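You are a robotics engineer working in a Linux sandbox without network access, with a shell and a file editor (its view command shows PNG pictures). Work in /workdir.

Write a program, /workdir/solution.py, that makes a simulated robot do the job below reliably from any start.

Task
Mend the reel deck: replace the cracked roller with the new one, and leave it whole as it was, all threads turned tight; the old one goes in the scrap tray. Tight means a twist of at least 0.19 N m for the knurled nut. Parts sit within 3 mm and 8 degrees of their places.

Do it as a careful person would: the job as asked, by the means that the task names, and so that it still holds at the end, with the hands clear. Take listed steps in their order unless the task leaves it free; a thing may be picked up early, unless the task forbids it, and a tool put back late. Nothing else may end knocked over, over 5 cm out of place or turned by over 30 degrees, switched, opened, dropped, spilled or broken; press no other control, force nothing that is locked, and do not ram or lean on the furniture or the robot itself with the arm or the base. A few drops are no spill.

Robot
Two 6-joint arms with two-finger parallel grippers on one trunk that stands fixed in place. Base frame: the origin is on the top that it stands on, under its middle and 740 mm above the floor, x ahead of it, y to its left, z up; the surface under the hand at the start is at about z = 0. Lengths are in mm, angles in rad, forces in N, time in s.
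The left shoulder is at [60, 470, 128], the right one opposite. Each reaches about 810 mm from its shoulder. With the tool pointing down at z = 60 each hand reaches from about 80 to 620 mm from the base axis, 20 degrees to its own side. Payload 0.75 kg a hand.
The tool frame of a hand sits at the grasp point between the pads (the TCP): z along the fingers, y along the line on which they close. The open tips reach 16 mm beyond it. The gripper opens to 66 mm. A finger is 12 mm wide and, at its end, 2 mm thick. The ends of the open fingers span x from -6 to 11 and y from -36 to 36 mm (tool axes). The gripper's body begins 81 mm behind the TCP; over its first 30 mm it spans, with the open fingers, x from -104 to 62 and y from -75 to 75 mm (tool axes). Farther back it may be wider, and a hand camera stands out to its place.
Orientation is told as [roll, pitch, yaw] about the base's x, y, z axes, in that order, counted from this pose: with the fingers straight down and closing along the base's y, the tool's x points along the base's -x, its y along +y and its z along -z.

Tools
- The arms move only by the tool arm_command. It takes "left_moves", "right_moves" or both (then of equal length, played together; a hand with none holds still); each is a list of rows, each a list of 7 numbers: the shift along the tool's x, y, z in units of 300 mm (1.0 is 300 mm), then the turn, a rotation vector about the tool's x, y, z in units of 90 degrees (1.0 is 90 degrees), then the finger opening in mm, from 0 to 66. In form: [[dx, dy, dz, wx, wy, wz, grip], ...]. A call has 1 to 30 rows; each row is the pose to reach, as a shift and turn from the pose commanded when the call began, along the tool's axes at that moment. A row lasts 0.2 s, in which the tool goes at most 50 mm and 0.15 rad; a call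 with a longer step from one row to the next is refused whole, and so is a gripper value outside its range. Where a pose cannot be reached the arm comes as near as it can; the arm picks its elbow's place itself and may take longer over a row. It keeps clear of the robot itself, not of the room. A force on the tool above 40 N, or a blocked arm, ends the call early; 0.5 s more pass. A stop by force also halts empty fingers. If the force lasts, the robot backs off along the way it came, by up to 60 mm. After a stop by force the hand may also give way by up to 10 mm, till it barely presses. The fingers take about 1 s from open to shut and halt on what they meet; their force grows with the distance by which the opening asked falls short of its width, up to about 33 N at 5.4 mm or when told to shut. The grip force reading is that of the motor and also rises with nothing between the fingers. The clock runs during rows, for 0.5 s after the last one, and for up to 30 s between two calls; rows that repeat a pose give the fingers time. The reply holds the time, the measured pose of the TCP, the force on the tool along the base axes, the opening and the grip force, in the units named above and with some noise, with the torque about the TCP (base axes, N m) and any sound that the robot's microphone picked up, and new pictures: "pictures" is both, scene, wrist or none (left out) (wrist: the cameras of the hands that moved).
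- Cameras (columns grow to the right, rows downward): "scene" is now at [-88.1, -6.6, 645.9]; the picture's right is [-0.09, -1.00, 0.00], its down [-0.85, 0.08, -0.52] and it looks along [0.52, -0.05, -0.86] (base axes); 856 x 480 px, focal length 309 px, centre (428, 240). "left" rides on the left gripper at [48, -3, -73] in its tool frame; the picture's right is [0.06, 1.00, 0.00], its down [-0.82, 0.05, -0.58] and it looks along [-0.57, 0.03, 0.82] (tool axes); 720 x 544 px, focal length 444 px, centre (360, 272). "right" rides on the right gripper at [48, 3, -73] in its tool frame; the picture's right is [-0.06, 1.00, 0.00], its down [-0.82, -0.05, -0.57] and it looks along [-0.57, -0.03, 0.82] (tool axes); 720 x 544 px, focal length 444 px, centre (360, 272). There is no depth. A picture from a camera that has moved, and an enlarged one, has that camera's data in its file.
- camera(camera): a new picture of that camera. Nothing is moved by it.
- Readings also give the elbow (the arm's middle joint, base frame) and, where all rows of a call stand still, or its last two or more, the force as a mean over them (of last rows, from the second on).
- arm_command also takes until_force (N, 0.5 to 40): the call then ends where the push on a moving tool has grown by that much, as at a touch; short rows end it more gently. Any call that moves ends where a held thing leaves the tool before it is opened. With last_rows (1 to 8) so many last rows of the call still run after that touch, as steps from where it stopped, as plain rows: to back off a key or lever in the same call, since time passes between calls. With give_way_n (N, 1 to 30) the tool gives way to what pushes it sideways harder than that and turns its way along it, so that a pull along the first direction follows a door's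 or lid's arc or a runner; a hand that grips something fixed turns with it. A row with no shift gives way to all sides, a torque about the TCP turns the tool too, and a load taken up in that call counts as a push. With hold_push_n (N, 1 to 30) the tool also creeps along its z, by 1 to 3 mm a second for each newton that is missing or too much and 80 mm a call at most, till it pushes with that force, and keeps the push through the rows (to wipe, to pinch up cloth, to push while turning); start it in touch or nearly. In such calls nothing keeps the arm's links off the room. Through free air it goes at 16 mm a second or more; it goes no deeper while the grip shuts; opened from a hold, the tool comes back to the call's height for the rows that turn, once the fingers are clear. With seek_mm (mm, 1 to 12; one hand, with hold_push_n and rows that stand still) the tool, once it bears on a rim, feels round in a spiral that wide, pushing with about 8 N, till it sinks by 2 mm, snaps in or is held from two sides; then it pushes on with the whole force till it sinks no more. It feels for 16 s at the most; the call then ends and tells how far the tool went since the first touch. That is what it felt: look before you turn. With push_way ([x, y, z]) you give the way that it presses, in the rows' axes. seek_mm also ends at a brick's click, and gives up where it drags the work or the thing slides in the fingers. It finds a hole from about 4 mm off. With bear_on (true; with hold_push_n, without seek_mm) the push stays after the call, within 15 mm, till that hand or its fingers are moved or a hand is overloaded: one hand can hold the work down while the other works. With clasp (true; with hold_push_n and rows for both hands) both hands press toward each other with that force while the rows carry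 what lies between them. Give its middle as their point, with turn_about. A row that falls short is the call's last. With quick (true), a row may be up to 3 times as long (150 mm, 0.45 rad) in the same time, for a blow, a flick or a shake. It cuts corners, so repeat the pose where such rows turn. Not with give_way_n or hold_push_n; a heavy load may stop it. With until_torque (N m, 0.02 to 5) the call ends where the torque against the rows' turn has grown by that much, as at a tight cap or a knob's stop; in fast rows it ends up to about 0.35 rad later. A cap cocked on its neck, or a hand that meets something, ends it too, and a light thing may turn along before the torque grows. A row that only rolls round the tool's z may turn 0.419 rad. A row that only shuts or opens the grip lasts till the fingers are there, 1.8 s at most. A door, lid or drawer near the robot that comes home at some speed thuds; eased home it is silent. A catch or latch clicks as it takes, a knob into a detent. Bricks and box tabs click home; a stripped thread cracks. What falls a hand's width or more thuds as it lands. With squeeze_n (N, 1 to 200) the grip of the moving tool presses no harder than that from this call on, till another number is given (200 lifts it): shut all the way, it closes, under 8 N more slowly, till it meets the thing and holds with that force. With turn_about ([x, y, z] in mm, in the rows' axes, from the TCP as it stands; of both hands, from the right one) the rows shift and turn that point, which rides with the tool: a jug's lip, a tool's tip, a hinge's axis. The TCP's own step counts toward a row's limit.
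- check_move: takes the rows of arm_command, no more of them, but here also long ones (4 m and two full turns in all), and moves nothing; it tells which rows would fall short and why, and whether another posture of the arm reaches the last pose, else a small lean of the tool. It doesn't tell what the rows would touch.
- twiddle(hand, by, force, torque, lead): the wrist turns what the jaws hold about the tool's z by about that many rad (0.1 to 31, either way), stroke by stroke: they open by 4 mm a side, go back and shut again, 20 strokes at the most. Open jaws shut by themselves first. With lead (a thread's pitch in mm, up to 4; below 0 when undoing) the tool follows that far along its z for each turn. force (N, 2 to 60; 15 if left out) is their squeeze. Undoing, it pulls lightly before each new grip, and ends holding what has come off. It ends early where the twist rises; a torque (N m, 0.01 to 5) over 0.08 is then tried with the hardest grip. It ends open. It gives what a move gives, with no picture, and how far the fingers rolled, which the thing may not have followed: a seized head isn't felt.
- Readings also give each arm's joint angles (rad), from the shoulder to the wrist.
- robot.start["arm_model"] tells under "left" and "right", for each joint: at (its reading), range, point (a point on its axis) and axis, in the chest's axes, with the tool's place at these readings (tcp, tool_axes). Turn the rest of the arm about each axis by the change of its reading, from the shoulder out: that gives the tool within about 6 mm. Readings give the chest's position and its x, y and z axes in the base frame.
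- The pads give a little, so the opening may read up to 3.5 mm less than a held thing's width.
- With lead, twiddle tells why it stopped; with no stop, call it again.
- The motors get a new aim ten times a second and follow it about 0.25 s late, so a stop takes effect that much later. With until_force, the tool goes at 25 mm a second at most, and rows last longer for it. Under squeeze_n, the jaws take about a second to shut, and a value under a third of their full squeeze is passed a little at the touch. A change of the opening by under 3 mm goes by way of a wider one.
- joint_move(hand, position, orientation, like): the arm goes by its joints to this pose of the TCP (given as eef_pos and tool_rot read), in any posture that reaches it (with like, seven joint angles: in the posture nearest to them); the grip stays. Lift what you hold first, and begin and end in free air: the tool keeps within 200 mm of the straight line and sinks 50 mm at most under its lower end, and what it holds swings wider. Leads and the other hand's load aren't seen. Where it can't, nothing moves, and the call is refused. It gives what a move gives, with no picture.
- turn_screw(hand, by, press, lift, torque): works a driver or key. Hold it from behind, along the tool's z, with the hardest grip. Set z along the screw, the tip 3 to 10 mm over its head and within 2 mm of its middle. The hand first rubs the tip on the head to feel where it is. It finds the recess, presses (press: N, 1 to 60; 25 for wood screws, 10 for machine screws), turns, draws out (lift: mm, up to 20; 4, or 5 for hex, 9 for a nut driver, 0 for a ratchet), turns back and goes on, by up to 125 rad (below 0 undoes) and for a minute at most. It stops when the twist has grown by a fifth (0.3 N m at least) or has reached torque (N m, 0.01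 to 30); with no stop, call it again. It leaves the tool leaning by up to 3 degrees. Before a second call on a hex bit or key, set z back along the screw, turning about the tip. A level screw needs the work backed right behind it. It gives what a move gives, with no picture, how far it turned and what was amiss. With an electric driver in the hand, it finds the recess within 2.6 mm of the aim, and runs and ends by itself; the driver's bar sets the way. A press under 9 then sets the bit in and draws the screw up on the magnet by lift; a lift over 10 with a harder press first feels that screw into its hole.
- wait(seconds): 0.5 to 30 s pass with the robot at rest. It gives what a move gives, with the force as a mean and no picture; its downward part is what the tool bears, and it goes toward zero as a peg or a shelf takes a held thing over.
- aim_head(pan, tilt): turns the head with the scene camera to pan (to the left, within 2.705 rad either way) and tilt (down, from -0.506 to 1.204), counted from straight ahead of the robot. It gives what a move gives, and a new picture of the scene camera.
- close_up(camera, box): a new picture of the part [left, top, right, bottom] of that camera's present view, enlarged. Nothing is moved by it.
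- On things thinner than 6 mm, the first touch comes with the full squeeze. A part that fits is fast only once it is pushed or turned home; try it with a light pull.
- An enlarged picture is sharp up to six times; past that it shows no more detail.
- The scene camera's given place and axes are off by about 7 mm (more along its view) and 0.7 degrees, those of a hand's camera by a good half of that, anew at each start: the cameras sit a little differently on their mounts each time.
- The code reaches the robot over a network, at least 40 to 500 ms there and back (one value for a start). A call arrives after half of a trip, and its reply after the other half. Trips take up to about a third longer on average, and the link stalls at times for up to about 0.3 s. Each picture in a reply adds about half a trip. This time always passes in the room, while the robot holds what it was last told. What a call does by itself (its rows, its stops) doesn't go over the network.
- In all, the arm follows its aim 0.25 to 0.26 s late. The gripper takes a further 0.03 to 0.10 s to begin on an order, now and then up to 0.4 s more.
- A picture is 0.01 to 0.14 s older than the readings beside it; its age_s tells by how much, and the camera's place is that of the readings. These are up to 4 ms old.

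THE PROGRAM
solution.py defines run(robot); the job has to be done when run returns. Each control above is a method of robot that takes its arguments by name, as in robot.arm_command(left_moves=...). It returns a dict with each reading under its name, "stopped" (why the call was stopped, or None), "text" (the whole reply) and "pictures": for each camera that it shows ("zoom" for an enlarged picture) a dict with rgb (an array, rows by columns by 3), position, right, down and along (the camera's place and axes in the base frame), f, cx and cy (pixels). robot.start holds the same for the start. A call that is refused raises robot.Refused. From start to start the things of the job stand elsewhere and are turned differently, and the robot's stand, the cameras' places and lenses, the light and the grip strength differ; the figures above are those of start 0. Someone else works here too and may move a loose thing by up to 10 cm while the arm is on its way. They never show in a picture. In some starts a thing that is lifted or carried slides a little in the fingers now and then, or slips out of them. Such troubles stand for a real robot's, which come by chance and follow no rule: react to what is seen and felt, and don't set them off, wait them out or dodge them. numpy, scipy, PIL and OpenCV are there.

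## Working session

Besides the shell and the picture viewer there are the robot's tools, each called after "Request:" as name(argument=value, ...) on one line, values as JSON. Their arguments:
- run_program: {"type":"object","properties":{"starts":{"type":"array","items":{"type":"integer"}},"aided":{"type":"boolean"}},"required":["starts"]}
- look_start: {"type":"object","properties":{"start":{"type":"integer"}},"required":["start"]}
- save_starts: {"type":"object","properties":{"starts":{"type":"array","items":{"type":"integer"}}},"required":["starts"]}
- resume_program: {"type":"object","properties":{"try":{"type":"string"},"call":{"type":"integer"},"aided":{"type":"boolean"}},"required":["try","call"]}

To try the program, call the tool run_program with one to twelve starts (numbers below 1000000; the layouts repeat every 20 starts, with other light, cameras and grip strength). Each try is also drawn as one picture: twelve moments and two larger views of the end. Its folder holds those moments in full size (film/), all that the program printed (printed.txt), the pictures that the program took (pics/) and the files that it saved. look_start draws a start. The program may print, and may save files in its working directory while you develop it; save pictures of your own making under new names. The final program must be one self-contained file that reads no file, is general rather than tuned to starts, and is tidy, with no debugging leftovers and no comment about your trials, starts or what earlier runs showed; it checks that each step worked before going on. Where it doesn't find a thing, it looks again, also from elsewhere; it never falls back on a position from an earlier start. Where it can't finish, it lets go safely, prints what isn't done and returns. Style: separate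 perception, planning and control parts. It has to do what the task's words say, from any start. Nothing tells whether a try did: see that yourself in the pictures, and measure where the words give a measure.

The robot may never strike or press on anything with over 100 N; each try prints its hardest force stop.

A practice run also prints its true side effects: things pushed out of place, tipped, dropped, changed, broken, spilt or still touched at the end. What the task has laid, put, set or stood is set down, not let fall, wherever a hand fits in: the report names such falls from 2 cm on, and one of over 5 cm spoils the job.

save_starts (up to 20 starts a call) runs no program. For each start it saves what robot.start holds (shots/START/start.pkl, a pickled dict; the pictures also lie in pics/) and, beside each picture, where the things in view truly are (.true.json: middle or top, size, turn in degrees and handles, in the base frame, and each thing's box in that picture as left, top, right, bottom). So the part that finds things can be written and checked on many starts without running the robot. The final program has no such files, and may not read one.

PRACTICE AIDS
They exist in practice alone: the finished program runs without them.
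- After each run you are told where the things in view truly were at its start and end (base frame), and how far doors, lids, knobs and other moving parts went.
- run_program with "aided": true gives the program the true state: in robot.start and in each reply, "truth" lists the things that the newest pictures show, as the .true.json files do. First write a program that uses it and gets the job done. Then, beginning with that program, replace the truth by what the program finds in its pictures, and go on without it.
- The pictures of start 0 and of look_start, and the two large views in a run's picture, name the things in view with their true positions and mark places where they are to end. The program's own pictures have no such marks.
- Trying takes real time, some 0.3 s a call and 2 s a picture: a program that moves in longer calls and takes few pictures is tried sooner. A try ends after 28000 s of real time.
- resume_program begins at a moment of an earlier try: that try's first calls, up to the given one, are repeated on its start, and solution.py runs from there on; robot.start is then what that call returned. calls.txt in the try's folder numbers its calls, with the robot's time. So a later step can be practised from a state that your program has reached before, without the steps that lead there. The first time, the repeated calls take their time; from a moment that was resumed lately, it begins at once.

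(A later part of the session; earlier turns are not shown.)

```bash
cd /workdir && cut -c1-260 runs/010_start0/printed.txt | head -175
```

```text
[8 t12] find_deck -> True 314/342 (array([363.49, -38.25, 0. ]), np.float64(-0.08039490308040584))
[8 t12] find_tray -> True [316.72 259.65 0. ]
Done: find the things.
[12 t18] look pic3 tcp [-75.95 59.68 187.93] Fz -6.7 deck 168/183 d[ -8.18 -15.06 1.23] 3.99deg
[14 t20] look pic4 tcp [-43.01 75.4 152.55] Fz 4.9 deck 139/146 d[ 0.57 0.87 -0.57] 0.16deg
[18 t23]  look pic5 tcp [-41.89 74.74 126.79] Fz 1.7 deck 122/137 d[-0.19 0.03 0.04] 0.15deg
[18 t23] sight -> True 56/77 left nut at [-42.08 75.15 94.15] tilt 0.3 | T [328.0, 45.0, 104.0] err [-0.1 0.1 1.7] yaw -90.0 tilt 0
[23 t32] stroke -> True wrist -2.59 Mz -0.07 w 25.2 tcp [-0.89 0.53 25.19] [([328.0, 45.0, 105.0], -153.0)]
[32 t46] stroke -> True wrist -2.60 Mz -0.08 w 25.0 tcp [-0.19 -1.47 30.39] [([328.0, 45.0, 106.0], 143.0)]
[37 t57] stroke -> True wrist -2.60 Mz -0.05 w 25.2 tcp [-0.49 0.53 27.29] [([328.0, 45.0, 107.0], 81.0)]
[42 t67] stroke -> True wrist -2.60 Mz -0.02 w 25.1 tcp [ 0.41 -0.26 31.39] [([328.0, 45.0, 108.0], 18.0)]
[47 t77] stroke -> True wrist -2.60 Mz -0.03 w 24.8 tcp [-0.09 0.93 27.79] [([328.0, 45.0, 109.0], -46.0)]
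[52 t88] stroke -> True wrist -2.60 Mz -0.08 w 25.2 tcp [-0.19 -0.77 34.79] [([328.0, 45.0, 109.0], -109.0)]
[57 t98] stroke -> True wrist -2.60 Mz -0.04 w 25.0 tcp [-0.09 -0.37 30.09] [([328.0, 45.0, 110.0], -174.0)]
[61 t102]  look pic6 tcp [-42.15 74.84 132.84] Fz -3.0 deck 124/140 d[ 0.14 -0.09 -0.15] 0.12deg
[61 t102] sight -> True 55/77 left nut at [-42.11 75.04 99.76] tilt 0.1 | T [328.0, 45.0, 110.0] err [-0.1 0. 1.3] yaw -174.0 tilt 0
[61 t102] pick left left nut
[64 t105]   look pic7 tcp [-42. 74.8 180.35] Fz -7.2 deck 146/153 d[-0.05 -0.05 0.41] 0.23deg
[64 t105]  sight -> True 73/77 left nut at [-41.95 75.39 100.68] tilt 1.5 | T [328.0, 45.0, 110.0] err [-0.3 0.4 2.2] yaw -174.0 tilt 0
[66 t106]   look pic8 tcp [-43.21 75.44 154.91] Fz 3.6 deck 133/143 d[0.09 0.04 0.16] 0.28deg
[66 t106]  sight -> True 65/78 left nut at [-41.96 75.36 100.72] tilt 2.0 | T [328.0, 45.0, 110.0] err [-0.4 0.4 2.2] yaw -174.0 tilt 0
[71 t113]  let_go left
[75 t117] look pic9 tcp [-42.38 75.53 155.92] Fz -0.6 deck 135/144 d[-0.07 -0.01 -0.39] 0.18deg
[80 t121]  look pic10 tcp [-41.78 74.99 135.5 ] Fz -6.0 deck 129/143 d[0. 0.17 0.09] 0.12deg
[80 t121] sight -> True 59/78 left nut at [-41.94 75.39 100.1 ] tilt 1.1 | T [328.0, 45.0, 110.0] err [-0.1 0.3 1.6] yaw -173.0 tilt 0
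[85 t130] stroke -> True wrist -2.60 Mz -0.05 w 25.2 tcp [ 0.32 0.29 32.5 ] [([328.0, 45.0, 110.0], 124.0)]
[89 t134]  look pic11 tcp [-41.6 75.2 133.47] Fz -7.7 deck 125/142 d[-0.02 0.01 0.47] 0.04deg
[89 t134] sight -> True 57/77 left nut at [-42.03 75.01 100.25] tilt 0.5 | T [328.0, 45.0, 110.0] err [-0. -0.1 1.7] yaw 124.0 tilt 0
[89 t134] pick left left nut
[91 t136]   look pic12 tcp [-41.43 75.01 181.31] Fz -7.4 deck 145/153 d[-0.03 -0.29 -0.36] 0.27deg
[91 t136]  sight -> True 74/77 left nut at [-41.59 75.13 100.83] tilt 1.8 | T [328.0, 45.0, 110.0] err [0. 0.1 2.3] yaw 124.0 tilt 0
[93 t138]   look pic13 tcp [-43.57 73.14 154.95] Fz 3.0 deck 130/141 d[-0.14 -0.07 0.24] 0.30deg
[93 t138]  sight -> True 69/77 left nut at [-41.6 75.05 100.73] tilt 2.2 | T [328.0, 45.0, 110.0] err [-0. 0. 2.2] yaw 124.0 tilt 0
[98 t144]  look pic14 tcp [-42.6 74.58 154.62] Fz -7.5 deck 84/90 d[0.07 0.13 0.17] 0.07deg held 35/53 [-0.65 0.16 25.67] [-1.4 -0.2] w25.0 left nut at [-41.05 74.6 128.98] tilt 1.8 | T [328.0, 44.0, 140.0] err [0.7 0.3 0.5] yaw 123.0 tilt 1
[98 t144] take left left nut
[98 t144] put_aside left left nut
[99 t144]  set_down left nut [128. 240. 0.] yaw -0.59
[102 t150]   look pic16 tcp [-236.78 278.1 42.62] Fz 5.7 held 47/54 [-0.92 -0.04 26. ] [-0.9 0.4] w25.0 left nut at [-235.44 277.09 16.65] tilt 0.9 | T [133.0, 248.0, 27.0] err [ 1.5 -0.7 1.2] yaw 123.0 tilt 1
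[104 t153]   let_go left
[107 t156]    look pic17 tcp [-236.28 275.9 69.12] Fz -9.2
[107 t156]   sight -> True 72/78 left nut at [-236.8 277.42 0.93] tilt 0.7 | T [133.0, 248.0, 12.0] err [ 0.1 -0.6 0.4] yaw 123.0 tilt 0
Done: take off the left nut.
[113 t167] look pic18 tcp [-72.08 -87.15 187.54] Fz -7.1 deck 197/197 d[ -4.11 -12.1 0.84] 3.22deg
[115 t168] look pic19 tcp [-42.12 -74.68 153.26] Fz -3.0 deck 149/152 d[ 0.17 0.13 -0.28] 0.17deg
[118 t171]  look pic20 tcp [-42.13 -75.7 126.53] Fz 4.7 deck 138/141 d[-0.11 -0.22 -0.13] 0.03deg
[118 t171] sight -> True 63/78 right nut at [-41.8 -75.17 93.22] tilt 0.5 | T [328.0, -105.0, 104.0] err [ 0.1 -0.1 0.7] yaw -90.0 tilt 0
[124 t180] stroke -> True wrist -2.60 Mz -0.1 w 25.0 tcp [-0.43 -0.3 25.43] [([328.0, -105.0, 105.0], -153.0)]
[130 t192] stroke -> True wrist -2.60 Mz -0.05 w 25.2 tcp [-0.13 -0.4 25.43] [([328.0, -105.0, 106.0], 143.0)]
[136 t202] stroke -> True wrist -2.60 Mz -0.05 w 25.0 tcp [ 0.67 0.5 30.53] [([328.0, -105.0, 107.0], 80.0)]
[142 t214] stroke -> True wrist -2.60 Mz -0.07 w 25.0 tcp [ 0.47 0.3 30.03] [([328.0, -105.0, 108.0], 15.0)]
[147 t224] stroke -> True wrist -2.60 Mz -0.08 w 25.2 tcp [-0.63 -0.7 30.53] [([328.0, -105.0, 109.0], -48.0)]
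[154 t236] stroke -> True wrist -2.60 Mz -0.06 w 25.0 tcp [ 1.87 1.1 30.33] [([328.0, -105.0, 109.0], -112.0)]
[160 t247] stroke -> True wrist -2.60 Mz -0.04 w 25.2 tcp [ 0.17 0.6 33.53] [([328.0, -105.0, 110.0], -175.0)]
[165 t258] stroke -> True wrist -2.60 Mz -0.06 w 25.0 tcp [ 0.67 -0.3 29.83] [([328.0, -105.0, 110.0], 121.0)]
[169 t262]  look pic21 tcp [-41.95 -74.79 134.04] Fz 1.3 deck 134/144 d[ 0.17 -0.09 -0.29] 0.06deg
[169 t262] sight -> True 69/78 right nut at [-41.45 -75.24 99.01] tilt 0.3 | T [328.0, -105.0, 110.0] err [ 0.5 -0.2 0.5] yaw 121.0 tilt 0
[169 t262] pick right right nut
[171 t264]   look pic22 tcp [-41.73 -75.27 178.73] Fz -7.1 deck 152/158 d[-0.28 0.12 0.39] 0.09deg
[171 t264]  sight -> True 73/78 right nut at [-41.39 -75.42 99.06] tilt 0.6 | T [328.0, -105.0, 110.0] err [ 0.5 -0.4 0.6] yaw 121.0 tilt 0
[173 t265]   look pic23 tcp [-41.49 -74.99 151.56] Fz 5.0 deck 143/148 d[ 0.04 -0.02 -0.27] 0.09deg
[173 t265]  sight -> True 76/78 right nut at [-41.61 -75.38 99.05] tilt 0.3 | T [328.0, -105.0, 110.0] err [ 0.4 -0.3 0.5] yaw 121.0 tilt 0
[179 t272]  look pic24 tcp [-41.84 -74.66 150.77] Fz -7.8 deck 103/104 d[-0.04 0.02 0.01] 0.14deg held 50/52 [-0.78 -0.1 25.25] [0.5 0. ] w24.7 right nut at [-41.37 -74.53 125.51] tilt 0.2 | T [328.0, -105.0, 137.0] err [0.6 0.5 0. ] yaw 121.0 tilt 0
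[179 t272] take right right nut
[179 t272] put_aside right right nut
[180 t272]  set_down right nut [ 128. -240. 0.] yaw 0.59
[184 t279]   look pic26 tcp [-236.06 -202.43 41.57] Fz 4.8 held 50/52 [-0.91 -0.13 25.24] [0.7 0.2] w24.7 right nut at [-235.4 -202.03 16.32] tilt 0.4 | T [136.0, -233.0, 28.0] err [-1.5 0.9 -0.2] yaw 122.0 tilt 0
[186 t281]   let_go right
[189 t284]    look pic27 tcp [-234.56 -200.93 65.57] Fz -8.5
[189 t284]   sight -> True 74/77 right nut at [-234.03 -201.03 -0.22] tilt 0.7 | T [137.0, -232.0, 12.0] err [-1.2 0.9 -0.7] yaw 121.0 tilt 0
Done: take off the right nut.
[189 t284] take right cover
[189 t284]  pick right cover
[193 t291]    look pic28 tcp [-41.62 -1.1 164.38] Fz -5.2 deck 95/99 d[ 0.72 -0.03 0.31] 0.26deg
[193 t291]   sight -> True 74/83 (5.4s) cover at [-42. 0.89 79.74] tilt 0.3 | T [328.0, -30.0, 94.0] err [-0. 1. -0.8] yaw -90.0 tilt 0
[195 t298]    look pic29 tcp [-41.87 2.13 136.28] Fz 4.5 deck 50/72 d[-0.04 -0.07 -0.4 ] 0.08deg
[195 t298]   sight -> True 61/69 cover at [-42.02 0.33 80.26] tilt 0.3 | T [328.0, -30.0, 94.0] err [-0.1 0.3 -0.2] yaw -90.0 tilt 0
[202 t306]   look pic30 tcp [-42.62 -0.27 132.69] Fz -7.1 deck 18/19 d[0.05 0.1 0.31] 0.02deg held 41/52 [-0.39 -0. 30.56] [0.2 0.1] w23.1 cover at [-42.61 -0.18 102.14] tilt 0.4 | T [328.0, -31.0, 115.0] err [-0.6 0.9 0.6] yaw -90.0 tilt 0
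[202 t306] put_aside right cover
[203 t306]  set_down cover [132. -92. 0.] yaw -0.00
[207 t313]   look pic32 tcp [-230.74 -54.43 46.39] Fz 4.1 held 49/53 [-0.33 0.03 30.6 ] [-0. -0.1] w23.1 cover at [-230.74 -54.24 15.79] tilt 0.3 | T [141.0, -85.0, 29.0] err [-1.7 0.8 0.3] yaw -90.0 tilt 0
[209 t315]   let_go right
[212 t318]    look pic33 tcp [-231.64 -53.64 71.09] Fz -7.7
[212 t318]   sight -> True 76/76 cover at [-236.57 -54.39 0.72] tilt 0.2 | T [135.0, -85.0, 14.0] err [-1.6 0.6 0.2] yaw -90.0 tilt 0
Done: take off the cover.
[212 t318] take left cracked roller
[212 t318]  pick right cracked roller
[217 t325]    look pic34 tcp [-41.85 -24.77 140.67] Fz 4.5 deck 113/115 d[-0.27 -0.3 0.07] 0.23deg
[217 t325]   sight -> True 79/103 cracked roller at [-41.76 -25.17 65.66] tilt 0.3 | T [328.0, -55.0, 75.0] err [ 0.2 -0.2 -0.3] yaw -90.0 tilt 0
[221 t330]    look pic35 tcp [-42.53 -25.06 114.38] Fz 5.3 deck 76/80 d[0.42 0.11 0.11] 0.27deg
[221 t330]   sight -> True 78/103 cracked roller at [-41.58 -25.01 66.36] tilt 0.4 | T [328.0, -55.0, 75.0] err [ 0.4 -0. 0.4] yaw -90.0 tilt 0
[226 t336]   look pic36 tcp [-41.91 -25.71 114.13] Fz -7.0 deck 65/67 d[-0.18 0.25 -0.15] 0.09deg held 60/76 [-0.81 -0.12 21.66] [-2.1 -0.1] w28.6 cracked roller at [-40.99 -25.8 92.47] tilt 1.8 | T [329.0, -56.0, 101.0] err [0.3 0.2 0.5] yaw -90.0 tilt 0
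[226 t336]  put_aside right cracked roller
[227 t336]   set_down cracked roller [148. 44. 0.] yaw 1.37
[231 t343]    look pic38 tcp [-216.85 80.14 38.93] Fz 4.9 held 60/78 [-0.87 -0.14 21.78] [-2.1 0.4] w28.6 cracked roller at [-216.4 81.79 17.2 ] tilt 0.4 | T [155.0, 50.0, 25.0] err [-1.5 1.8 1.2] yaw -11.0 tilt 1
[233 t346]    let_go right
[236 t348]     look pic39 tcp [-216.25 79.45 56.33] Fz -7.3
[236 t348]    sight -> True 72/103 72/103 (1.7s) cracked roller at [-216.09 82.18 0.9 ] tilt 0.8 | T [156.0, 51.0, 9.0] err [-2.1 1.1 0.9] yaw -11.0 tilt 0
[239 t358]  pick left cracked roller
[243 t365]    look pic40 tcp [-217.01 82.83 78.32] Fz 5.0
[243 t365]   sight -> True 70/103 70/103 (1.7s) cracked roller at [-212.02 81.71 0.69] tilt 0.2 | T [156.0, 51.0, 9.0] err [1.9 0.7 0.7] yaw -11.0 tilt 0
[247 t373]    look pic41 tcp [-211.1 81.14 49.22] Fz 5.2
[247 t373]   sight -> True 74/103 cracked roller at [-211.97 81.24 0.66] tilt 0.4 | T [156.0, 51.0, 9.0] err [2. 0.3 0.7] yaw -11.0 tilt 0
[252 t379]   look pic42 tcp [-211.71 81.94 48.32] Fz -6.8 held 57/76 [-0.69 0.23 21.09] [-1.5 0. ] w28.6 cracked roller at [-211.11 81.56 27.23] tilt 1.9 | T [157.0, 51.0, 36.0] err [1.9 0.3 0.2] yaw -11.0 tilt 1
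[255 t385] find_tray -> True [316.98 259.4 0. ]
[255 t385] set_down cracked roller [316.98 259.4 4. ] yaw -0.60
[257 t387]  look pic44 tcp [-47.91 298.97 42.22] Fz 4.7 held 57/74 [-0.27 0.24 19.32] [ 1.2 -1. ] w28.6 cracked roller at [-47.17 298.79 22.91] tilt 2.7 | T [324.0, 271.0, 29.0] err [-1.6 -2.1 2.9] yaw 22.0 tilt 1
[259 t391]  let_go left
[262 t394]   look pic45 tcp [-44.91 295.37 63.52] Fz -7.6
[262 t394]  sight -> True 75/103 70/102 (1.7s) cracked roller at [-43.82 297.32 4.63] tilt 0.8 | T [327.0, 271.0, 13.0] err [-0.9 -3.7 0.6] yaw 22.0 tilt 0
Done: put the cracked roller in the scrap tray.
[262 t394] take right new roller
[262 t394]  search new roller
[267 t400]   candidates -> [array([ 384., -329., 5.]), array([445., -38., 63.])]
[270 t406]    look pic49 tcp [ 20.67 -291.12 82.03] Fz 4.8
[270 t406]   sight -> True 90/103 51/110 (1.8s) new roller at [ 28.44 -293.85 10.52] tilt 1.1 | T [395.0, -323.0, 20.0] err [ 3.3 -1. -0.5] yaw -61.0 tilt 0
[270 t406]  pick right new roller
[272 t407]    look pic50 tcp [ 28.87 -293.01 86.13] Fz -2.3
[272 t407]   sight -> True 90/103 new roller at [ 28.39 -294.01 10.55] tilt 1.1 | T [395.0, -323.0, 20.0] err [ 3.3 -1.1 -0.5] yaw -61.0 tilt 0
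[274 t409]    look pic51 tcp [ 28.57 -293.81 59.13] Fz 5.7
[274 t409]   sight -> True 88/103 new roller at [ 28.61 -294.18 10.6 ] tilt 1.1 | T [395.0, -323.0, 20.0] err [ 3.5 -1.3 -0.4] yaw -61.0 tilt 0
[279 t414]   look pic52 tcp [ 28.67 -294.01 62.63] Fz -8.3 held 58/78 [-0.43 -0.11 22.08] [-2.5 0.8] w28.6 new roller at [ 29.46 -293.51 40.56] tilt 1.3 | T [396.0, -322.0, 50.0] err [ 3.6 -1.3 -0.4] yaw -60.0 tilt 0
[279 t414] insert right new roller
[283 t421]  look pic53 tcp [-44.41 -25.53 144.83] Fz 5.5 deck 100/100 d[-0.61 -0.42 -0.5 ] 0.55deg held 54/78 [-0.56 -0.15 22.18] [-1.6 1. ] w28.6 new roller at [-43.23 -24.58 122.69] tilt 0.9 | T [326.0, -55.0, 132.0] err [ 0.6 0.4 -0.3] yaw -60.0 tilt 2
[286 t424]  look pic54 tcp [-42.05 -25.43 118.38] Fz -4.3 deck 79/81 d[0.17 0.4 0.15] 0.12deg held 59/78 [-0.48 -0.15 22.12] [-2.2 1. ] w28.6 new roller at [-41.33 -24.66 96.27] tilt 0.7 | T [328.0, -55.0, 106.0] err [ 0.8 0.4 -0.7] yaw -60.0 tilt 1
[291 t429]  look pic55 tcp [-43.39 -26.02 110.79] Fz 1.5 deck 78/81 d[-0.15 -0.09 -0.39] 0.08deg held 59/78 [-0.51 -0.13 22.18] [-2.1 1. ] w28.6 new roller at [-42.43 -24.97 88.65] tilt 0.2 | T [327.0, -56.0, 98.0] err [ 0.6 1. -0.4] yaw -60.0 tilt 2
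[293 t431]  look pic56 tcp [-42.53 -25.92 100.51] Fz 4.2 deck 73/77 d[-0.04 0. 0.22] 0.06deg held 60/78 [-0.5 -0.13 22.18] [-2.2 1. ] w28.6 new roller at [-41.62 -25.02 78.36] tilt 0.2 | T [328.0, -56.0, 88.0] err [ 0.4 1. -0.6] yaw -60.0 tilt 1
[294 t434]  let_go right
[297 t437]   look pic57 tcp [-43.02 -27.49 124.35] Fz -7.2 deck 103/105 d[0.31 0.13 0.03] 0.06deg
[297 t437]  sight -> True 82/103 new roller at [-41.61 -24.75 65.73] tilt 0.7 | T [328.0, -55.0, 75.0] err [ 0.3 0.2 -0.3] yaw -60.0 tilt 0
Done: fit the new roller.
[297 t437] take right cover
[297 t437]  pick right cover
[302 t443]    look pic58 tcp [-236.88 -54.16 89.55] Fz 4.5
[302 t443]   sight -> True 78/81 (5.1s) cover at [-236.92 -54.41 0.15] tilt 0.0 | T [135.0, -85.0, 14.0] err [-1.9 0.6 -0.4] yaw -90.0 tilt 0
[304 t450]    look pic59 tcp [-237.38 -54.66 58.05] Fz 5.6
[304 t450]   sight -> True 69/72 cover at [-236.87 -54.07 0.11] tilt 0.1 | T [135.0, -85.0, 14.0] err [-1.9 0.9 -0.4] yaw -90.0 tilt 0
[309 t456]   look pic60 tcp [-237.98 -54.76 57.45] Fz -7.9 held 50/53 [-0.46 -0.06 31.11] [ 0.3 -0. ] w23.1 cover at [-237.89 -54.27 26.34] tilt 0.3 | T [134.0, -86.0, 40.0] err [-1.9 1.6 -0.2] yaw -90.0 tilt 0
[309 t456] insert right cover
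[315 t464]  look pic61 tcp [-40.27 -1.13 164.21] Fz 0.5 deck 38/38 d[ 0.69 -0.34 0.67] 0.24deg held 48/53 [-0.52 -0.06 31.08] [0.4 0.1] w23.1 cover at [-40.32 -0.92 133.13] tilt 0.2 | T [329.0, -31.0, 146.0] err [0.7 0.1 0.6] yaw -90.0 tilt 0
[318 t466]  look pic62 tcp [-42.5 -0.67 136.3 ] Fz 2.9 deck 19/19 d[-0.13 -0.04 -0.01] 0.04deg held 41/52 [-0.52 -0.1 31.06] [0.5 0.3] w23.1 cover at [-42.51 -0.43 105.24] tilt 0.1 | T [327.0, -31.0, 118.0] err [0.5 0.6 0.7] yaw -90.0 tilt 0
[323 t470]  look pic63 tcp [-41.83 -0.09 128.7 ] Fz 2.5 deck 14/19 d[ 0.07 -0.03 -0. ] 0.05deg held 43/53 [-0.54 -0.11 31.05] [0.5 0.4] w23.1 cover at [-41.87 0.12 97.65] tilt 0.2 | T [328.0, -30.0, 110.0] err [0.1 0.2 1.1] yaw -90.0 tilt 0
[325 t473]  look pic64 tcp [-42.63 0.01 119. ] Fz 5.2 deck 13/19 d[0. 0. 0.] 0.00deg held 43/53 [-0.54 -0.12 31.04] [0.5 0.6] w23.1 cover at [-41.87 0.12 97.65] tilt 0.2 | T [327.0, -30.0, 101.0] err [ 1.1 0.2 10.1] yaw -90.0 tilt 1
the right camera does not show the deck where it was; trying again
[329 t480] find_deck -> True 266/272 (array([363.34, -38.48, 0. ]), np.float64(-0.13511209232772353))
[329 t480] find_tray -> True [319.87 260.72 0. ]
[329 t480] take right cover
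[329 t480] insert right cover
[331 t483]  look pic66 tcp [-66.4 -75.16 186.8 ] Fz -6.3 deck 26/35 d[0. 0. 0.] 0.00deg held 49/52 [-0.5 -0.1 31.25] [0.4 0.1] w23.1 cover at [-41.87 0.12 97.65] tilt 0.2 | T [303.0, -105.0, 169.0] err [ 25.1 75.2 -57.9] yaw -146.0 tilt 0
the right camera does not show the deck where it was; trying again
[334 t488] find_deck -> True 264/272 (array([363.33, -38.37, 0. ]), np.float64(-0.12165731115837167))
[334 t488] find_tray -> True [319.9 260.85 0. ]
[334 t488] take right cover
[334 t488] insert right cover
[336 t491]  look pic68 tcp [-66.21 -75.16 186. ] Fz -6.8 deck 27/34 d[0. 0. 0.] 0.00deg held 51/52 [-0.44 -0.11 31.21] [0.4 0.2] w23.1 cover at [-41.87 0.12 97.65] tilt 0.2 | T [303.0, -105.0, 168.0] err [ 25.1 75.2 -56.9] yaw -146.0 tilt 1
the right camera does not show the deck where it was; trying again
[338 t494] find_deck -> True 265/272 (array([363.34, -38.37, 0. ]), np.float64(-0.12264327886059426))
[338 t494] find_tray -> True [320.06 261.08 0. ]
[338 t494] take right cover
[338 t494] insert right cover
[340 t498]  look pic70 tcp [-67.22 -74.77 188. ] Fz -5.8 deck 23/27 d[0. 0. 0.] 0.00deg held 50/52 [-0.4 -0.1 31.2] [0.4 0.2] w23.1 cover at [-41.87 0.12 97.65] tilt 0.2 | T [302.0, -105.0, 170.0] err [ 26.1 75.2 -58.9] yaw -146.0 tilt 1
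the right camera does not show the deck where it was; trying again
[342 t501] find_deck -> True 265/272 (array([363.34, -38.38, -0. ]), np.float64(-0.12443043466716282))
[342 t501] find_tray -> True [320.1 260.93 0. ]
[342 t501] take right cover
[342 t501] insert right cover
[344 t504]  look pic72 tcp [-66.32 -74.06 188.7 ] Fz -4.0 deck 26/34 d[0. 0. 0.] 0.00deg held 51/52 [-0.45 -0.12 31.21] [0.4 0.2] w23.1 cover at [-41.87 0.12 97.65] tilt 0.2 | T [303.0, -104.0, 171.0] err [ 25.1 74.2 -59.9] yaw -146.0 tilt 1
Stopped: the right camera does not show the deck where it was. Not done: fit the cover, fit and tighten the right nut, fit and tighten the left nut, bring the hands clear.
```

```bash
cd /workdir && wc -l src/*.py && cat src/a_geom.py src/b_vision.py
```

```text
  132 src/a_geom.py
  271 src/b_vision.py
  187 src/c_things.py
   98 src/d_plan.py
  191 src/e_hand.py
  199 src/f_job.py
  300 src/g_mend.py
 1378 total
"""Replace the cracked pinch roller of the reel deck.

Lengths are in mm, angles in rad. Poses are 4 x 4 matrices in the base frame.
The file has four parts: geometry, perception, planning and control.
"""
import contextlib
import copy
import itertools
from dataclasses import dataclass

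import cv2
import numpy as np
from scipy.spatial.transform import Rotation


class Trouble(Exception):
    """A step could not be done."""


class DeckMoved(Trouble):
    """The deck is no longer where it was seen."""


# ---------------------------------------------------------------- geometry

TOOL_DOWN = np.diag([-1.0, 1.0, -1.0])
SIDE = {"right": 1, "left": -1}
UPPER_ARM, FOREARM, WRIST, ELBOW_BEND = 305.9, 300.0, 199.75, 0.1974
TIP = 16.0


def turn(axis, angle):
    c, s = np.cos(angle), np.sin(angle)
    i, j = {"x": (1, 2), "y": (2, 0), "z": (0, 1)}[axis]
    m = np.eye(3)
    m[i, i], m[i, j], m[j, i], m[j, j] = c, -s, s, c
    return m


def from_rotvec(vector):
    return Rotation.from_rotvec(vector).as_matrix()


def to_rotvec(matrix):
    return Rotation.from_matrix(matrix).as_rotvec()


def pose(position=(0, 0, 0), axes=None):
    m = np.eye(4)
    m[:3, 3] = position
    if axes is not None:
        m[:3, :3] = axes
    return m


def inverse(p):
    return pose(-p[:3, :3].T @ p[:3, 3], p[:3, :3].T)


def apply(p, points):
    return np.asarray(points, float) @ p[:3, :3].T + p[:3, 3]


def shifted(p, shift):
    return pose(p[:3, 3] + shift, p[:3, :3])


def raised(p, height):
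    return shifted(p, (0, 0, height))


def upright(position, yaw=0.0):
    return pose(position, turn("z", yaw))


def pointing_down(position, yaw=0.0):
    return pose(position, turn("z", yaw) @ TOOL_DOWN)


def yaw_of(p):
    return float(np.arctan2(-p[0, 1], p[1, 1]))


def lean_of(p):
    return float(np.arccos(min(1.0, abs(p[2, 2]))))


def wrapped(angle, period=2 * np.pi):
    return (angle + period / 2) % period - period / 2


def between(a, b, share):
    axes = from_rotvec(share * to_rotvec(b[:3, :3] @ a[:3, :3].T)) @ a[:3, :3]
    return pose(a[:3, 3] + share * (b[:3, 3] - a[:3, 3]), axes)


def gap(a, b):
    """Distance and angle between two poses."""
    return (float(np.linalg.norm(a[:3, 3] - b[:3, 3])),
            float(np.linalg.norm(to_rotvec(a[:3, :3].T @ b[:3, :3]))))


def shoulder(side):
    return np.array([60.0, -470.0 * SIDE[side], 128.0])


def tool_pose(side, q):
    s = SIDE[side]
    heading = turn("z", s * q[0])
    fore = heading @ turn("y", q[1] + q[2])
    axes = fore @ turn("z", s * q[3]) @ turn("y", q[4]) @ turn("z", s * q[5])
    upper = heading @ turn("y", q[1] + ELBOW_BEND)
    return pose(shoulder(side) + UPPER_ARM * upper[:, 2] + FOREARM * fore[:, 2] + WRIST * axes[:, 2], axes)


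def joint_angles(side, tool):
    """Elbow-up joint angles for a tool pose; a pose too far away gives the stretched arm."""
    s = SIDE[side]
    w = tool[:3, 3] - WRIST * tool[:3, 2] - shoulder(side)
    heading = np.arctan2(w[1], w[0])
    elbow = np.arccos(np.clip((w @ w - UPPER_ARM ** 2 - FOREARM ** 2) / (2 * UPPER_ARM * FOREARM), -1, 0.995))
    upper = np.arctan2(np.hypot(w[0], w[1]), w[2]) - np.arctan2(
        FOREARM * np.sin(elbow), UPPER_ARM + FOREARM * np.cos(elbow))
    rest = (turn("z", heading) @ turn("y", upper + elbow)).T @ tool[:3, :3]
    a, b, c = Rotation.from_matrix(rest).as_euler("ZYZ")
    return np.array([s * heading, upper - ELBOW_BEND, elbow + ELBOW_BEND, s * a, b, s * c])


def reachable(side, tool):
    q = joint_angles(side, tool)
    return q[1] > -1.2 and 0.42 < q[2] < 2.7 and abs(q[3]) < 2.0 and 0.3 < q[4] < 2.1 and abs(q[5]) < 2.9


# -------------------------------------------------------------- perception

DARK, TEAL, FAINT_TEAL, WOOD, LINE, RING, ANY = range(7)


class View:
    """A picture with the pose that its camera is believed to have."""

    def __init__(self, picture, camera=None):
        self.rgb = picture["rgb"]
        self.f = picture["f"]
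        self.centre = np.array([picture["cx"], picture["cy"]]) - 0.5
        u, _, v = np.linalg.svd(np.c_[picture["right"], picture["down"], picture["along"]])
        self.told = pose(picture["position"], u @ v)
        self.camera = self.told if camera is None else camera
        smooth = cv2.GaussianBlur(self.rgb.astype(np.float32), (0, 0), 0.8)
        log = np.log(smooth + 12)
        self.light = smooth.mean(2)
        self.shade = log.mean(2)
        self.green = log[..., 1] - log[..., 0]
        self.warm = log[..., 0] - log[..., 2]
        self.hidden = np.zeros(self.light.shape, np.uint8)

    def within(self, frame):
        """The same view for poses that are told in another frame."""
        view = copy.copy(self)
        view.camera = inverse(frame) @ self.camera
        return view

    def grain(self):
        """At each pixel, the cosine and sine of twice the edge's angle, or zero where there is no edge."""
        dy, dx = np.gradient(cv2.GaussianBlur(np.dstack([self.shade, self.green, self.warm]), (0, 0), 1.3), axis=(0, 1))
        grain = np.dstack([(dx * dx - dy * dy).sum(2), (2 * dx * dy).sum(2)])
        grain /= (dx * dx + dy * dy).sum(2, keepdims=True) + 0.025 ** 2
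        grain[self.hidden > 0] = grain[[0, -1]] = grain[:, [0, -1]] = 0
        return grain

    def project(self, points):
        c = apply(inverse(self.camera), points)
        return self.centre + self.f * c[..., :2] / np.maximum(c[..., 2:], 1.0)

    def on_plane(self, pixels, height):
        """Where the rays through these pixels meet a level plane."""
        flat = (np.asarray(pixels, float) - self.centre) / self.f
        rays = np.concatenate([flat, np.ones(flat.shape[:-1] + (1,))], -1) @ self.camera[:3, :3].T
        return self.camera[:3, 3] + rays * (height - self.camera[2, 3]) / np.minimum(rays[..., 2:], -1e-3)

    def shows(self, points, margin=4):
        uv = self.project(points)
        h, w = self.light.shape
        inside = (uv >= margin).all(-1) & (uv[..., 0] < w - 1 - margin) & (uv[..., 1] < h - 1 - margin)
        u, v = np.moveaxis(np.clip(np.round(uv), 0, (w - 1, h - 1)).astype(int), -1, 0)
        return inside & (self.hidden[v, u] == 0) & (apply(inverse(self.camera), points)[..., 2] > 20)

    def hide(self, points):
        """Mark the hull of these points as covered by something nearer."""
        uv = np.clip(np.round(self.project(points)), -5000, 5000).astype(np.int32)
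        cv2.fillConvexPoly(self.hidden, cv2.convexHull(uv), 1)


class Outline:
    """Points on the edges of a thing, in its own frame.

    Each row holds a point, the edge's direction, the outward normal, the kind
    of contrast, and the depth of the wall under it. A wall that faces the
    camera shows its foot as the silhouette, one that faces away its top.
    """

    def __init__(self, *parts):
        self.rows = np.vstack([p.rows if isinstance(p, Outline) else p for p in parts])

    def seen_from(self, eye):
        rows = self.rows.copy()
        rows[:, 2] -= rows[:, 10] * facing(rows, eye)
        return rows


class RoundOutline:
    """The edges of a stack of discs (radius, foot, top), with rings (radius, height) on its end faces."""

    def __init__(self, discs, rings):
        self.discs, self.rings = discs, rings

    def seen_from(self, eye):
        rows = []
        for radius, foot, top in self.discs:
            for z, face_shows in ((foot, eye[2] < foot), (top, eye[2] > top)):
                rim = round_edge((0, 0, z), radius, round(3 * radius), ANY)
                rows.append(rim[facing(rim, eye) | face_shows])
            if np.hypot(*eye[:2]) > 1.5 * radius:
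                for s in (1, -1):
                    n = turn("z", np.arctan2(eye[1], eye[0]) + s * np.arccos(radius / np.hypot(*eye[:2])))[:, 0]
                    rows.append(line_edge(radius * n + (0, 0, foot + 2), radius * n + (0, 0, top - 2), 4, n, ANY))
        rows += [round_edge((0, 0, z), radius, 16, ANY) for radius, z in self.rings]
        rows = np.vstack(rows)
        toward_eye = rows[:, :3] + np.linspace(0.01, 0.2, 12)[:, None, None] * (eye - rows[:, :3])
        off_axis, z = np.hypot(toward_eye[..., 0], toward_eye[..., 1]), toward_eye[..., 2]
        hidden = sum((off_axis < radius - 0.3) & (z > foot) & (z < top) for radius, foot, top in self.discs)
        return rows[~hidden.any(0)]


def facing(rows, eye):
    return ((eye - rows[:, :3]) * rows[:, 6:9]).sum(1) > 0


def line_edge(a, b, count, normal, kind, wall=0.0):
    a, b = np.array(a, float), np.array(b, float)
    rest = np.r_[(b - a) / np.linalg.norm(b - a), normal, kind, wall]
    return np.c_[np.linspace(a, b, count), np.tile(rest, (count, 1))]


def round_edge(centre, radius, count, kind, wall=0.0):
    angle = np.arange(count) * 2 * np.pi / count
    normal = np.c_[np.cos(angle), np.sin(angle), 0 * angle]
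    along = np.c_[-np.sin(angle), np.cos(angle), 0 * angle]
    return np.c_[centre + radius * normal, along, normal, np.tile([kind, wall], (count, 1))]


def box_edges(x0, x1, y0, y1, z, spacing, kind, wall=0.0, corner=2.5):
    nx, ny = (max(3, round(d / spacing)) for d in (x1 - x0, y1 - y0))
    return np.vstack(
        [line_edge((x, y0 + corner, z), (x, y1 - corner, z), ny, (s, 0, 0), kind, wall) for x, s in ((x0, -1), (x1, 1))]
        + [line_edge((x0 + corner, y, z), (x1 - corner, y, z), nx, (0, s, 0), kind, wall) for y, s in ((y0, -1), (y1, 1))])


def edges_in(view, outline, place):
    """The outline's visible points, with their pixels, their outward normals in the picture and their kinds."""
    rows = outline.seen_from(apply(inverse(place), view.camera[:3, 3]))
    points, along, normals = apply(place, rows[:, :3]), rows[:, 3:6] @ place[:3, :3].T, rows[:, 6:9] @ place[:3, :3].T
    uv = view.project(points)
    tangent = view.project(points + 0.2 * along) - uv
    n = np.c_[tangent[:, 1], -tangent[:, 0]]
    n /= np.linalg.norm(n, axis=1, keepdims=True) + 1e-9
    outward = ((view.project(points + 0.2 * normals) - uv) * n).sum(1, keepdims=True) >= 0
    return points, uv, np.where(outward, n, -n), rows[:, 9].astype(int)


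def find_edges(view, outline, place, reach):
    """Search across each edge point for the expected contrast, up to `reach` pixels away."""
    points, uv, n, kind = edges_in(view, outline, place)
    steps = np.arange(-reach - 2, reach + 2.01, 0.5)
    profiles = 0
    for aside in (-1.5, 0, 1.5):
        at = ((uv + aside * n[:, ::-1] * (-1, 1))[:, None] + steps[:, None] * n[:, None]).astype(np.float32)
        profiles += np.array([cv2.remap(c, at[..., 0], at[..., 1], cv2.INTER_LINEAR, borderMode=cv2.BORDER_REPLICATE)
                              for c in (view.light, view.shade, view.green, view.warm)]) / 3
    light, shade, green, warm = profiles[:, :, 6:-2] - profiles[:, :, 2:-6]
    light = light / (profiles[0].max(1, keepdims=True) + 12)
    valley = (profiles[1, :, :-8] + profiles[1, :, 8:]) / 2 - profiles[1, :, 4:-4]
    score = np.choose(kind[:, None], [
        1.5 * light, -1.5 * green, -4 * green, -warm, 1.5 * valley, -1.5 * valley,
        np.sqrt(shade ** 2 + green ** 2 + warm ** 2)])
    best = np.clip(score.argmax(1), 1, score.shape[1] - 2)
    a, b, c = (score[np.arange(len(best)), best + k] for k in (-1, 0, 1))
    offset = steps[4:-4][best] + 0.5 * np.clip((a - c) / (2 * np.minimum(a - 2 * b + c, -1e-6)), -1, 1)
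    shown = view.shows(points)
    return points, uv + offset[:, None] * n, n, shown & (b > 0.12) & (b >= a) & (b >= c), shown


class Fit:
    """The pose of a thing, with how many of its edge points were found and how many are in view."""

    def __init__(self, place, found=0, shown=0):
        self.place, self.found, self.shown = place, found, shown
        self.quality = found / (shown + 20)

    def good(self, count, share):
        return self.found >= count and self.found >= share * self.shown


def align(view, outline, guess, spread, pivot=None, start=None, reaches=(10, 6, 4, 3, 3), slack=1.2):
    """Fit the pose of an outline to a picture.

    `spread` tells how far it may be from `guess`: three turns about `pivot`, then three shifts.
    """
    pivot = apply(inverse(guess), guess[:3, 3] if pivot is None else pivot)
    weight = np.asarray(spread, float) ** -2
    place = guess if start is None else start
    axes, eye = view.camera[:3, :3], view.camera[:3, 3]
    for reach in reaches:
        points, pixels, n, ok, shown = find_edges(view, outline, place, reach)
        local, pixels, n = apply(inverse(place), points[ok]), pixels[ok], n[ok]
        for _ in range(6):
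            points, middle = apply(place, local), apply(place, pivot)
            c = (points - eye) @ axes
            miss = ((view.centre + view.f * c[:, :2] / c[:, 2:] - pixels) * n).sum(1)
            slope = view.f / c[:, 2:] * np.c_[n, -(n * c[:, :2]).sum(1) / c[:, 2]] @ axes.T
            jacobian = np.c_[np.cross(points - middle, slope), slope]
            trust = (1 + (miss / max(slack, reach / 2.5)) ** 2) ** -2
            back = np.r_[to_rotvec(guess[:3, :3] @ place[:3, :3].T), apply(guess, pivot) - middle]
            step = np.linalg.solve(jacobian.T @ (jacobian * trust[:, None]) + np.diag(weight),
                                   weight * back - jacobian.T @ (trust * miss))
            place = pose(middle + step[3:], from_rotvec(step[:3])) @ pose(-middle) @ place
    return Fit(place, int((np.abs(miss) < slack).sum()), int(shown.sum()))


def likely_poses(view, outline, places, shifts, keep=4):
    """Try each place with each shift, and keep those whose outlines follow the picture's edges best."""
    grain, last = view.grain(), np.array(view.light.shape[::-1]) - 1
    found = []
    for place in places:
        points, _, n, _ = edges_in(view, outline, place)
        u, v = np.moveaxis(np.clip(np.round(view.project(points + shifts[:, None])), 0, last).astype(int), -1, 0)
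        votes = (grain[v, u] * np.c_[n[:, 0] ** 2 - n[:, 1] ** 2, 2 * n[:, 0] * n[:, 1]]).sum(2).mean(1)
        found.append((votes.max(), shifted(place, shifts[votes.argmax()])))
    return [place for _, place in sorted(found, key=lambda f: -f[0])[:keep]]


def grid(*axes):
    """All shifts within a box; each axis is told by its half width and its step."""
    steps = [step * np.arange(-round(half / step), round(half / step) + 1) for half, step in axes]
    return np.stack(np.meshgrid(*steps), -1).reshape(-1, len(axes))


def rough_poses(view, outline, guess, span=72, keep=4):
    """Likely poses when the guess may be many pixels off: slide, turn and scale the outline over the picture."""
    shrink, pad = 4, 60
    fields = {}
    for kind, channel in ((DARK, view.shade), (TEAL, -view.green), (WOOD, -view.warm)):
        small = cv2.resize(channel, None, fx=1 / shrink, fy=1 / shrink, interpolation=cv2.INTER_AREA)
        g = np.stack(np.gradient(cv2.GaussianBlur(small, (0, 0), 0.9))[::-1], -1)
        g = g / (np.linalg.norm(g, axis=-1, keepdims=True) + 0.05) * (view.hidden[::shrink, ::shrink, None] == 0)
        fields[kind] = np.pad(g, ((pad, pad), (pad, pad), (0, 0)))
    s = span // shrink
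    distance = np.linalg.norm(guess[:3, 3] - view.camera[:3, 3])
    found = []
    for roll in np.linspace(-0.12, 0.12, 7):
        for nearer in np.linspace(-0.06, 0.06, 5):
            place = view.camera @ upright((0, 0, nearer * distance), roll) @ inverse(view.camera) @ guess
            _, uv, normals, kinds = edges_in(view, outline, place)
            votes = np.zeros((2 * s + 1, 2 * s + 1))
            for (u, v), n, kind in zip(np.round((uv + 0.5) / shrink - 0.5).astype(int) + pad, normals, kinds):
                if kind in fields and s <= u < fields[kind].shape[1] - s and s <= v < fields[kind].shape[0] - s:
                    votes += np.maximum(fields[kind][v - s:v + s + 1, u - s:u + s + 1] @ n, 0) ** 2
            dv, du = (np.array(np.unravel_index(votes.argmax(), votes.shape)) - s) * shrink / view.f
            slide = view.camera @ pose(axes=from_rotvec((-dv, du, 0))) @ inverse(view.camera)
            found.append((votes.max(), slide @ place))
    return [place for _, place in sorted(found, key=lambda f: -f[0])[:keep]]


def finger_outline(opening):
    edges = (((5, 0, 16.2), (-3, -0.1, 15.9), 6, (0, -1, 0.3)),
             ((-3.73, 0.55, 10), (-21.19, 5.44, -38), 14, (0, -1, 0)),
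             ((8.75, 2.81, 14), (14.47, 14.85, -14), 14, (1, 0, 1)))
    out = np.array([0, opening / 2, 0])
    return Outline(*[line_edge((a + out) * (1, s, 1), (b + out) * (1, s, 1), count, np.multiply(n, (1, s, 1)), DARK)
                     for s in (1, -1) for a, b, count, n in edges])


def hide_fingers(view, tool, opening):
    hull = np.array([(7, -1, 17), (-7.5, -1, 17), (10, 3, 17), (-26, 5, -48), (18, 18, -17), (24, 4, -25),
                     (24, 75, -36), (-26, 75, -48), (-10, 75, -70), (-20, 7, -70)], float)
    for s in (1, -1):
        view.hide(apply(tool, (hull + (0, opening / 2, 0)) * (1, s, 1)))


def find_mount(picture, told_mount, opening):
    """The pose of a hand's camera in its tool frame, from the silhouettes of the fingers."""
    view = View(picture, np.eye(4))
    outline, guess = finger_outline(opening), inverse(told_mount)
    points, _, n, _ = edges_in(view, outline, guess)
    g = np.stack(np.gradient(cv2.GaussianBlur(view.shade, (0, 0), 3))[::-1], -1)
    g /= np.linalg.norm(g, axis=-1, keepdims=True) + 0.03
    shifts = grid((9, 1), (9, 1), (20, 2))
    uv = np.round(view.project(points + shifts[:, None])).astype(int)
    votes = (g[uv[..., 1].clip(0, g.shape[0] - 1), uv[..., 0].clip(0, g.shape[1] - 1)] * n).sum(-1).clip(0).sum(1)
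    fit = align(view, outline, guess, (0.015, 0.015, 0.015, 8, 8, 18), pivot=np.zeros(3),
                start=shifted(guess, shifts[votes.argmax()]), reaches=(8, 5, 3, 3))
    return Fit(inverse(fit.place), fit.found, fit.shown)
```

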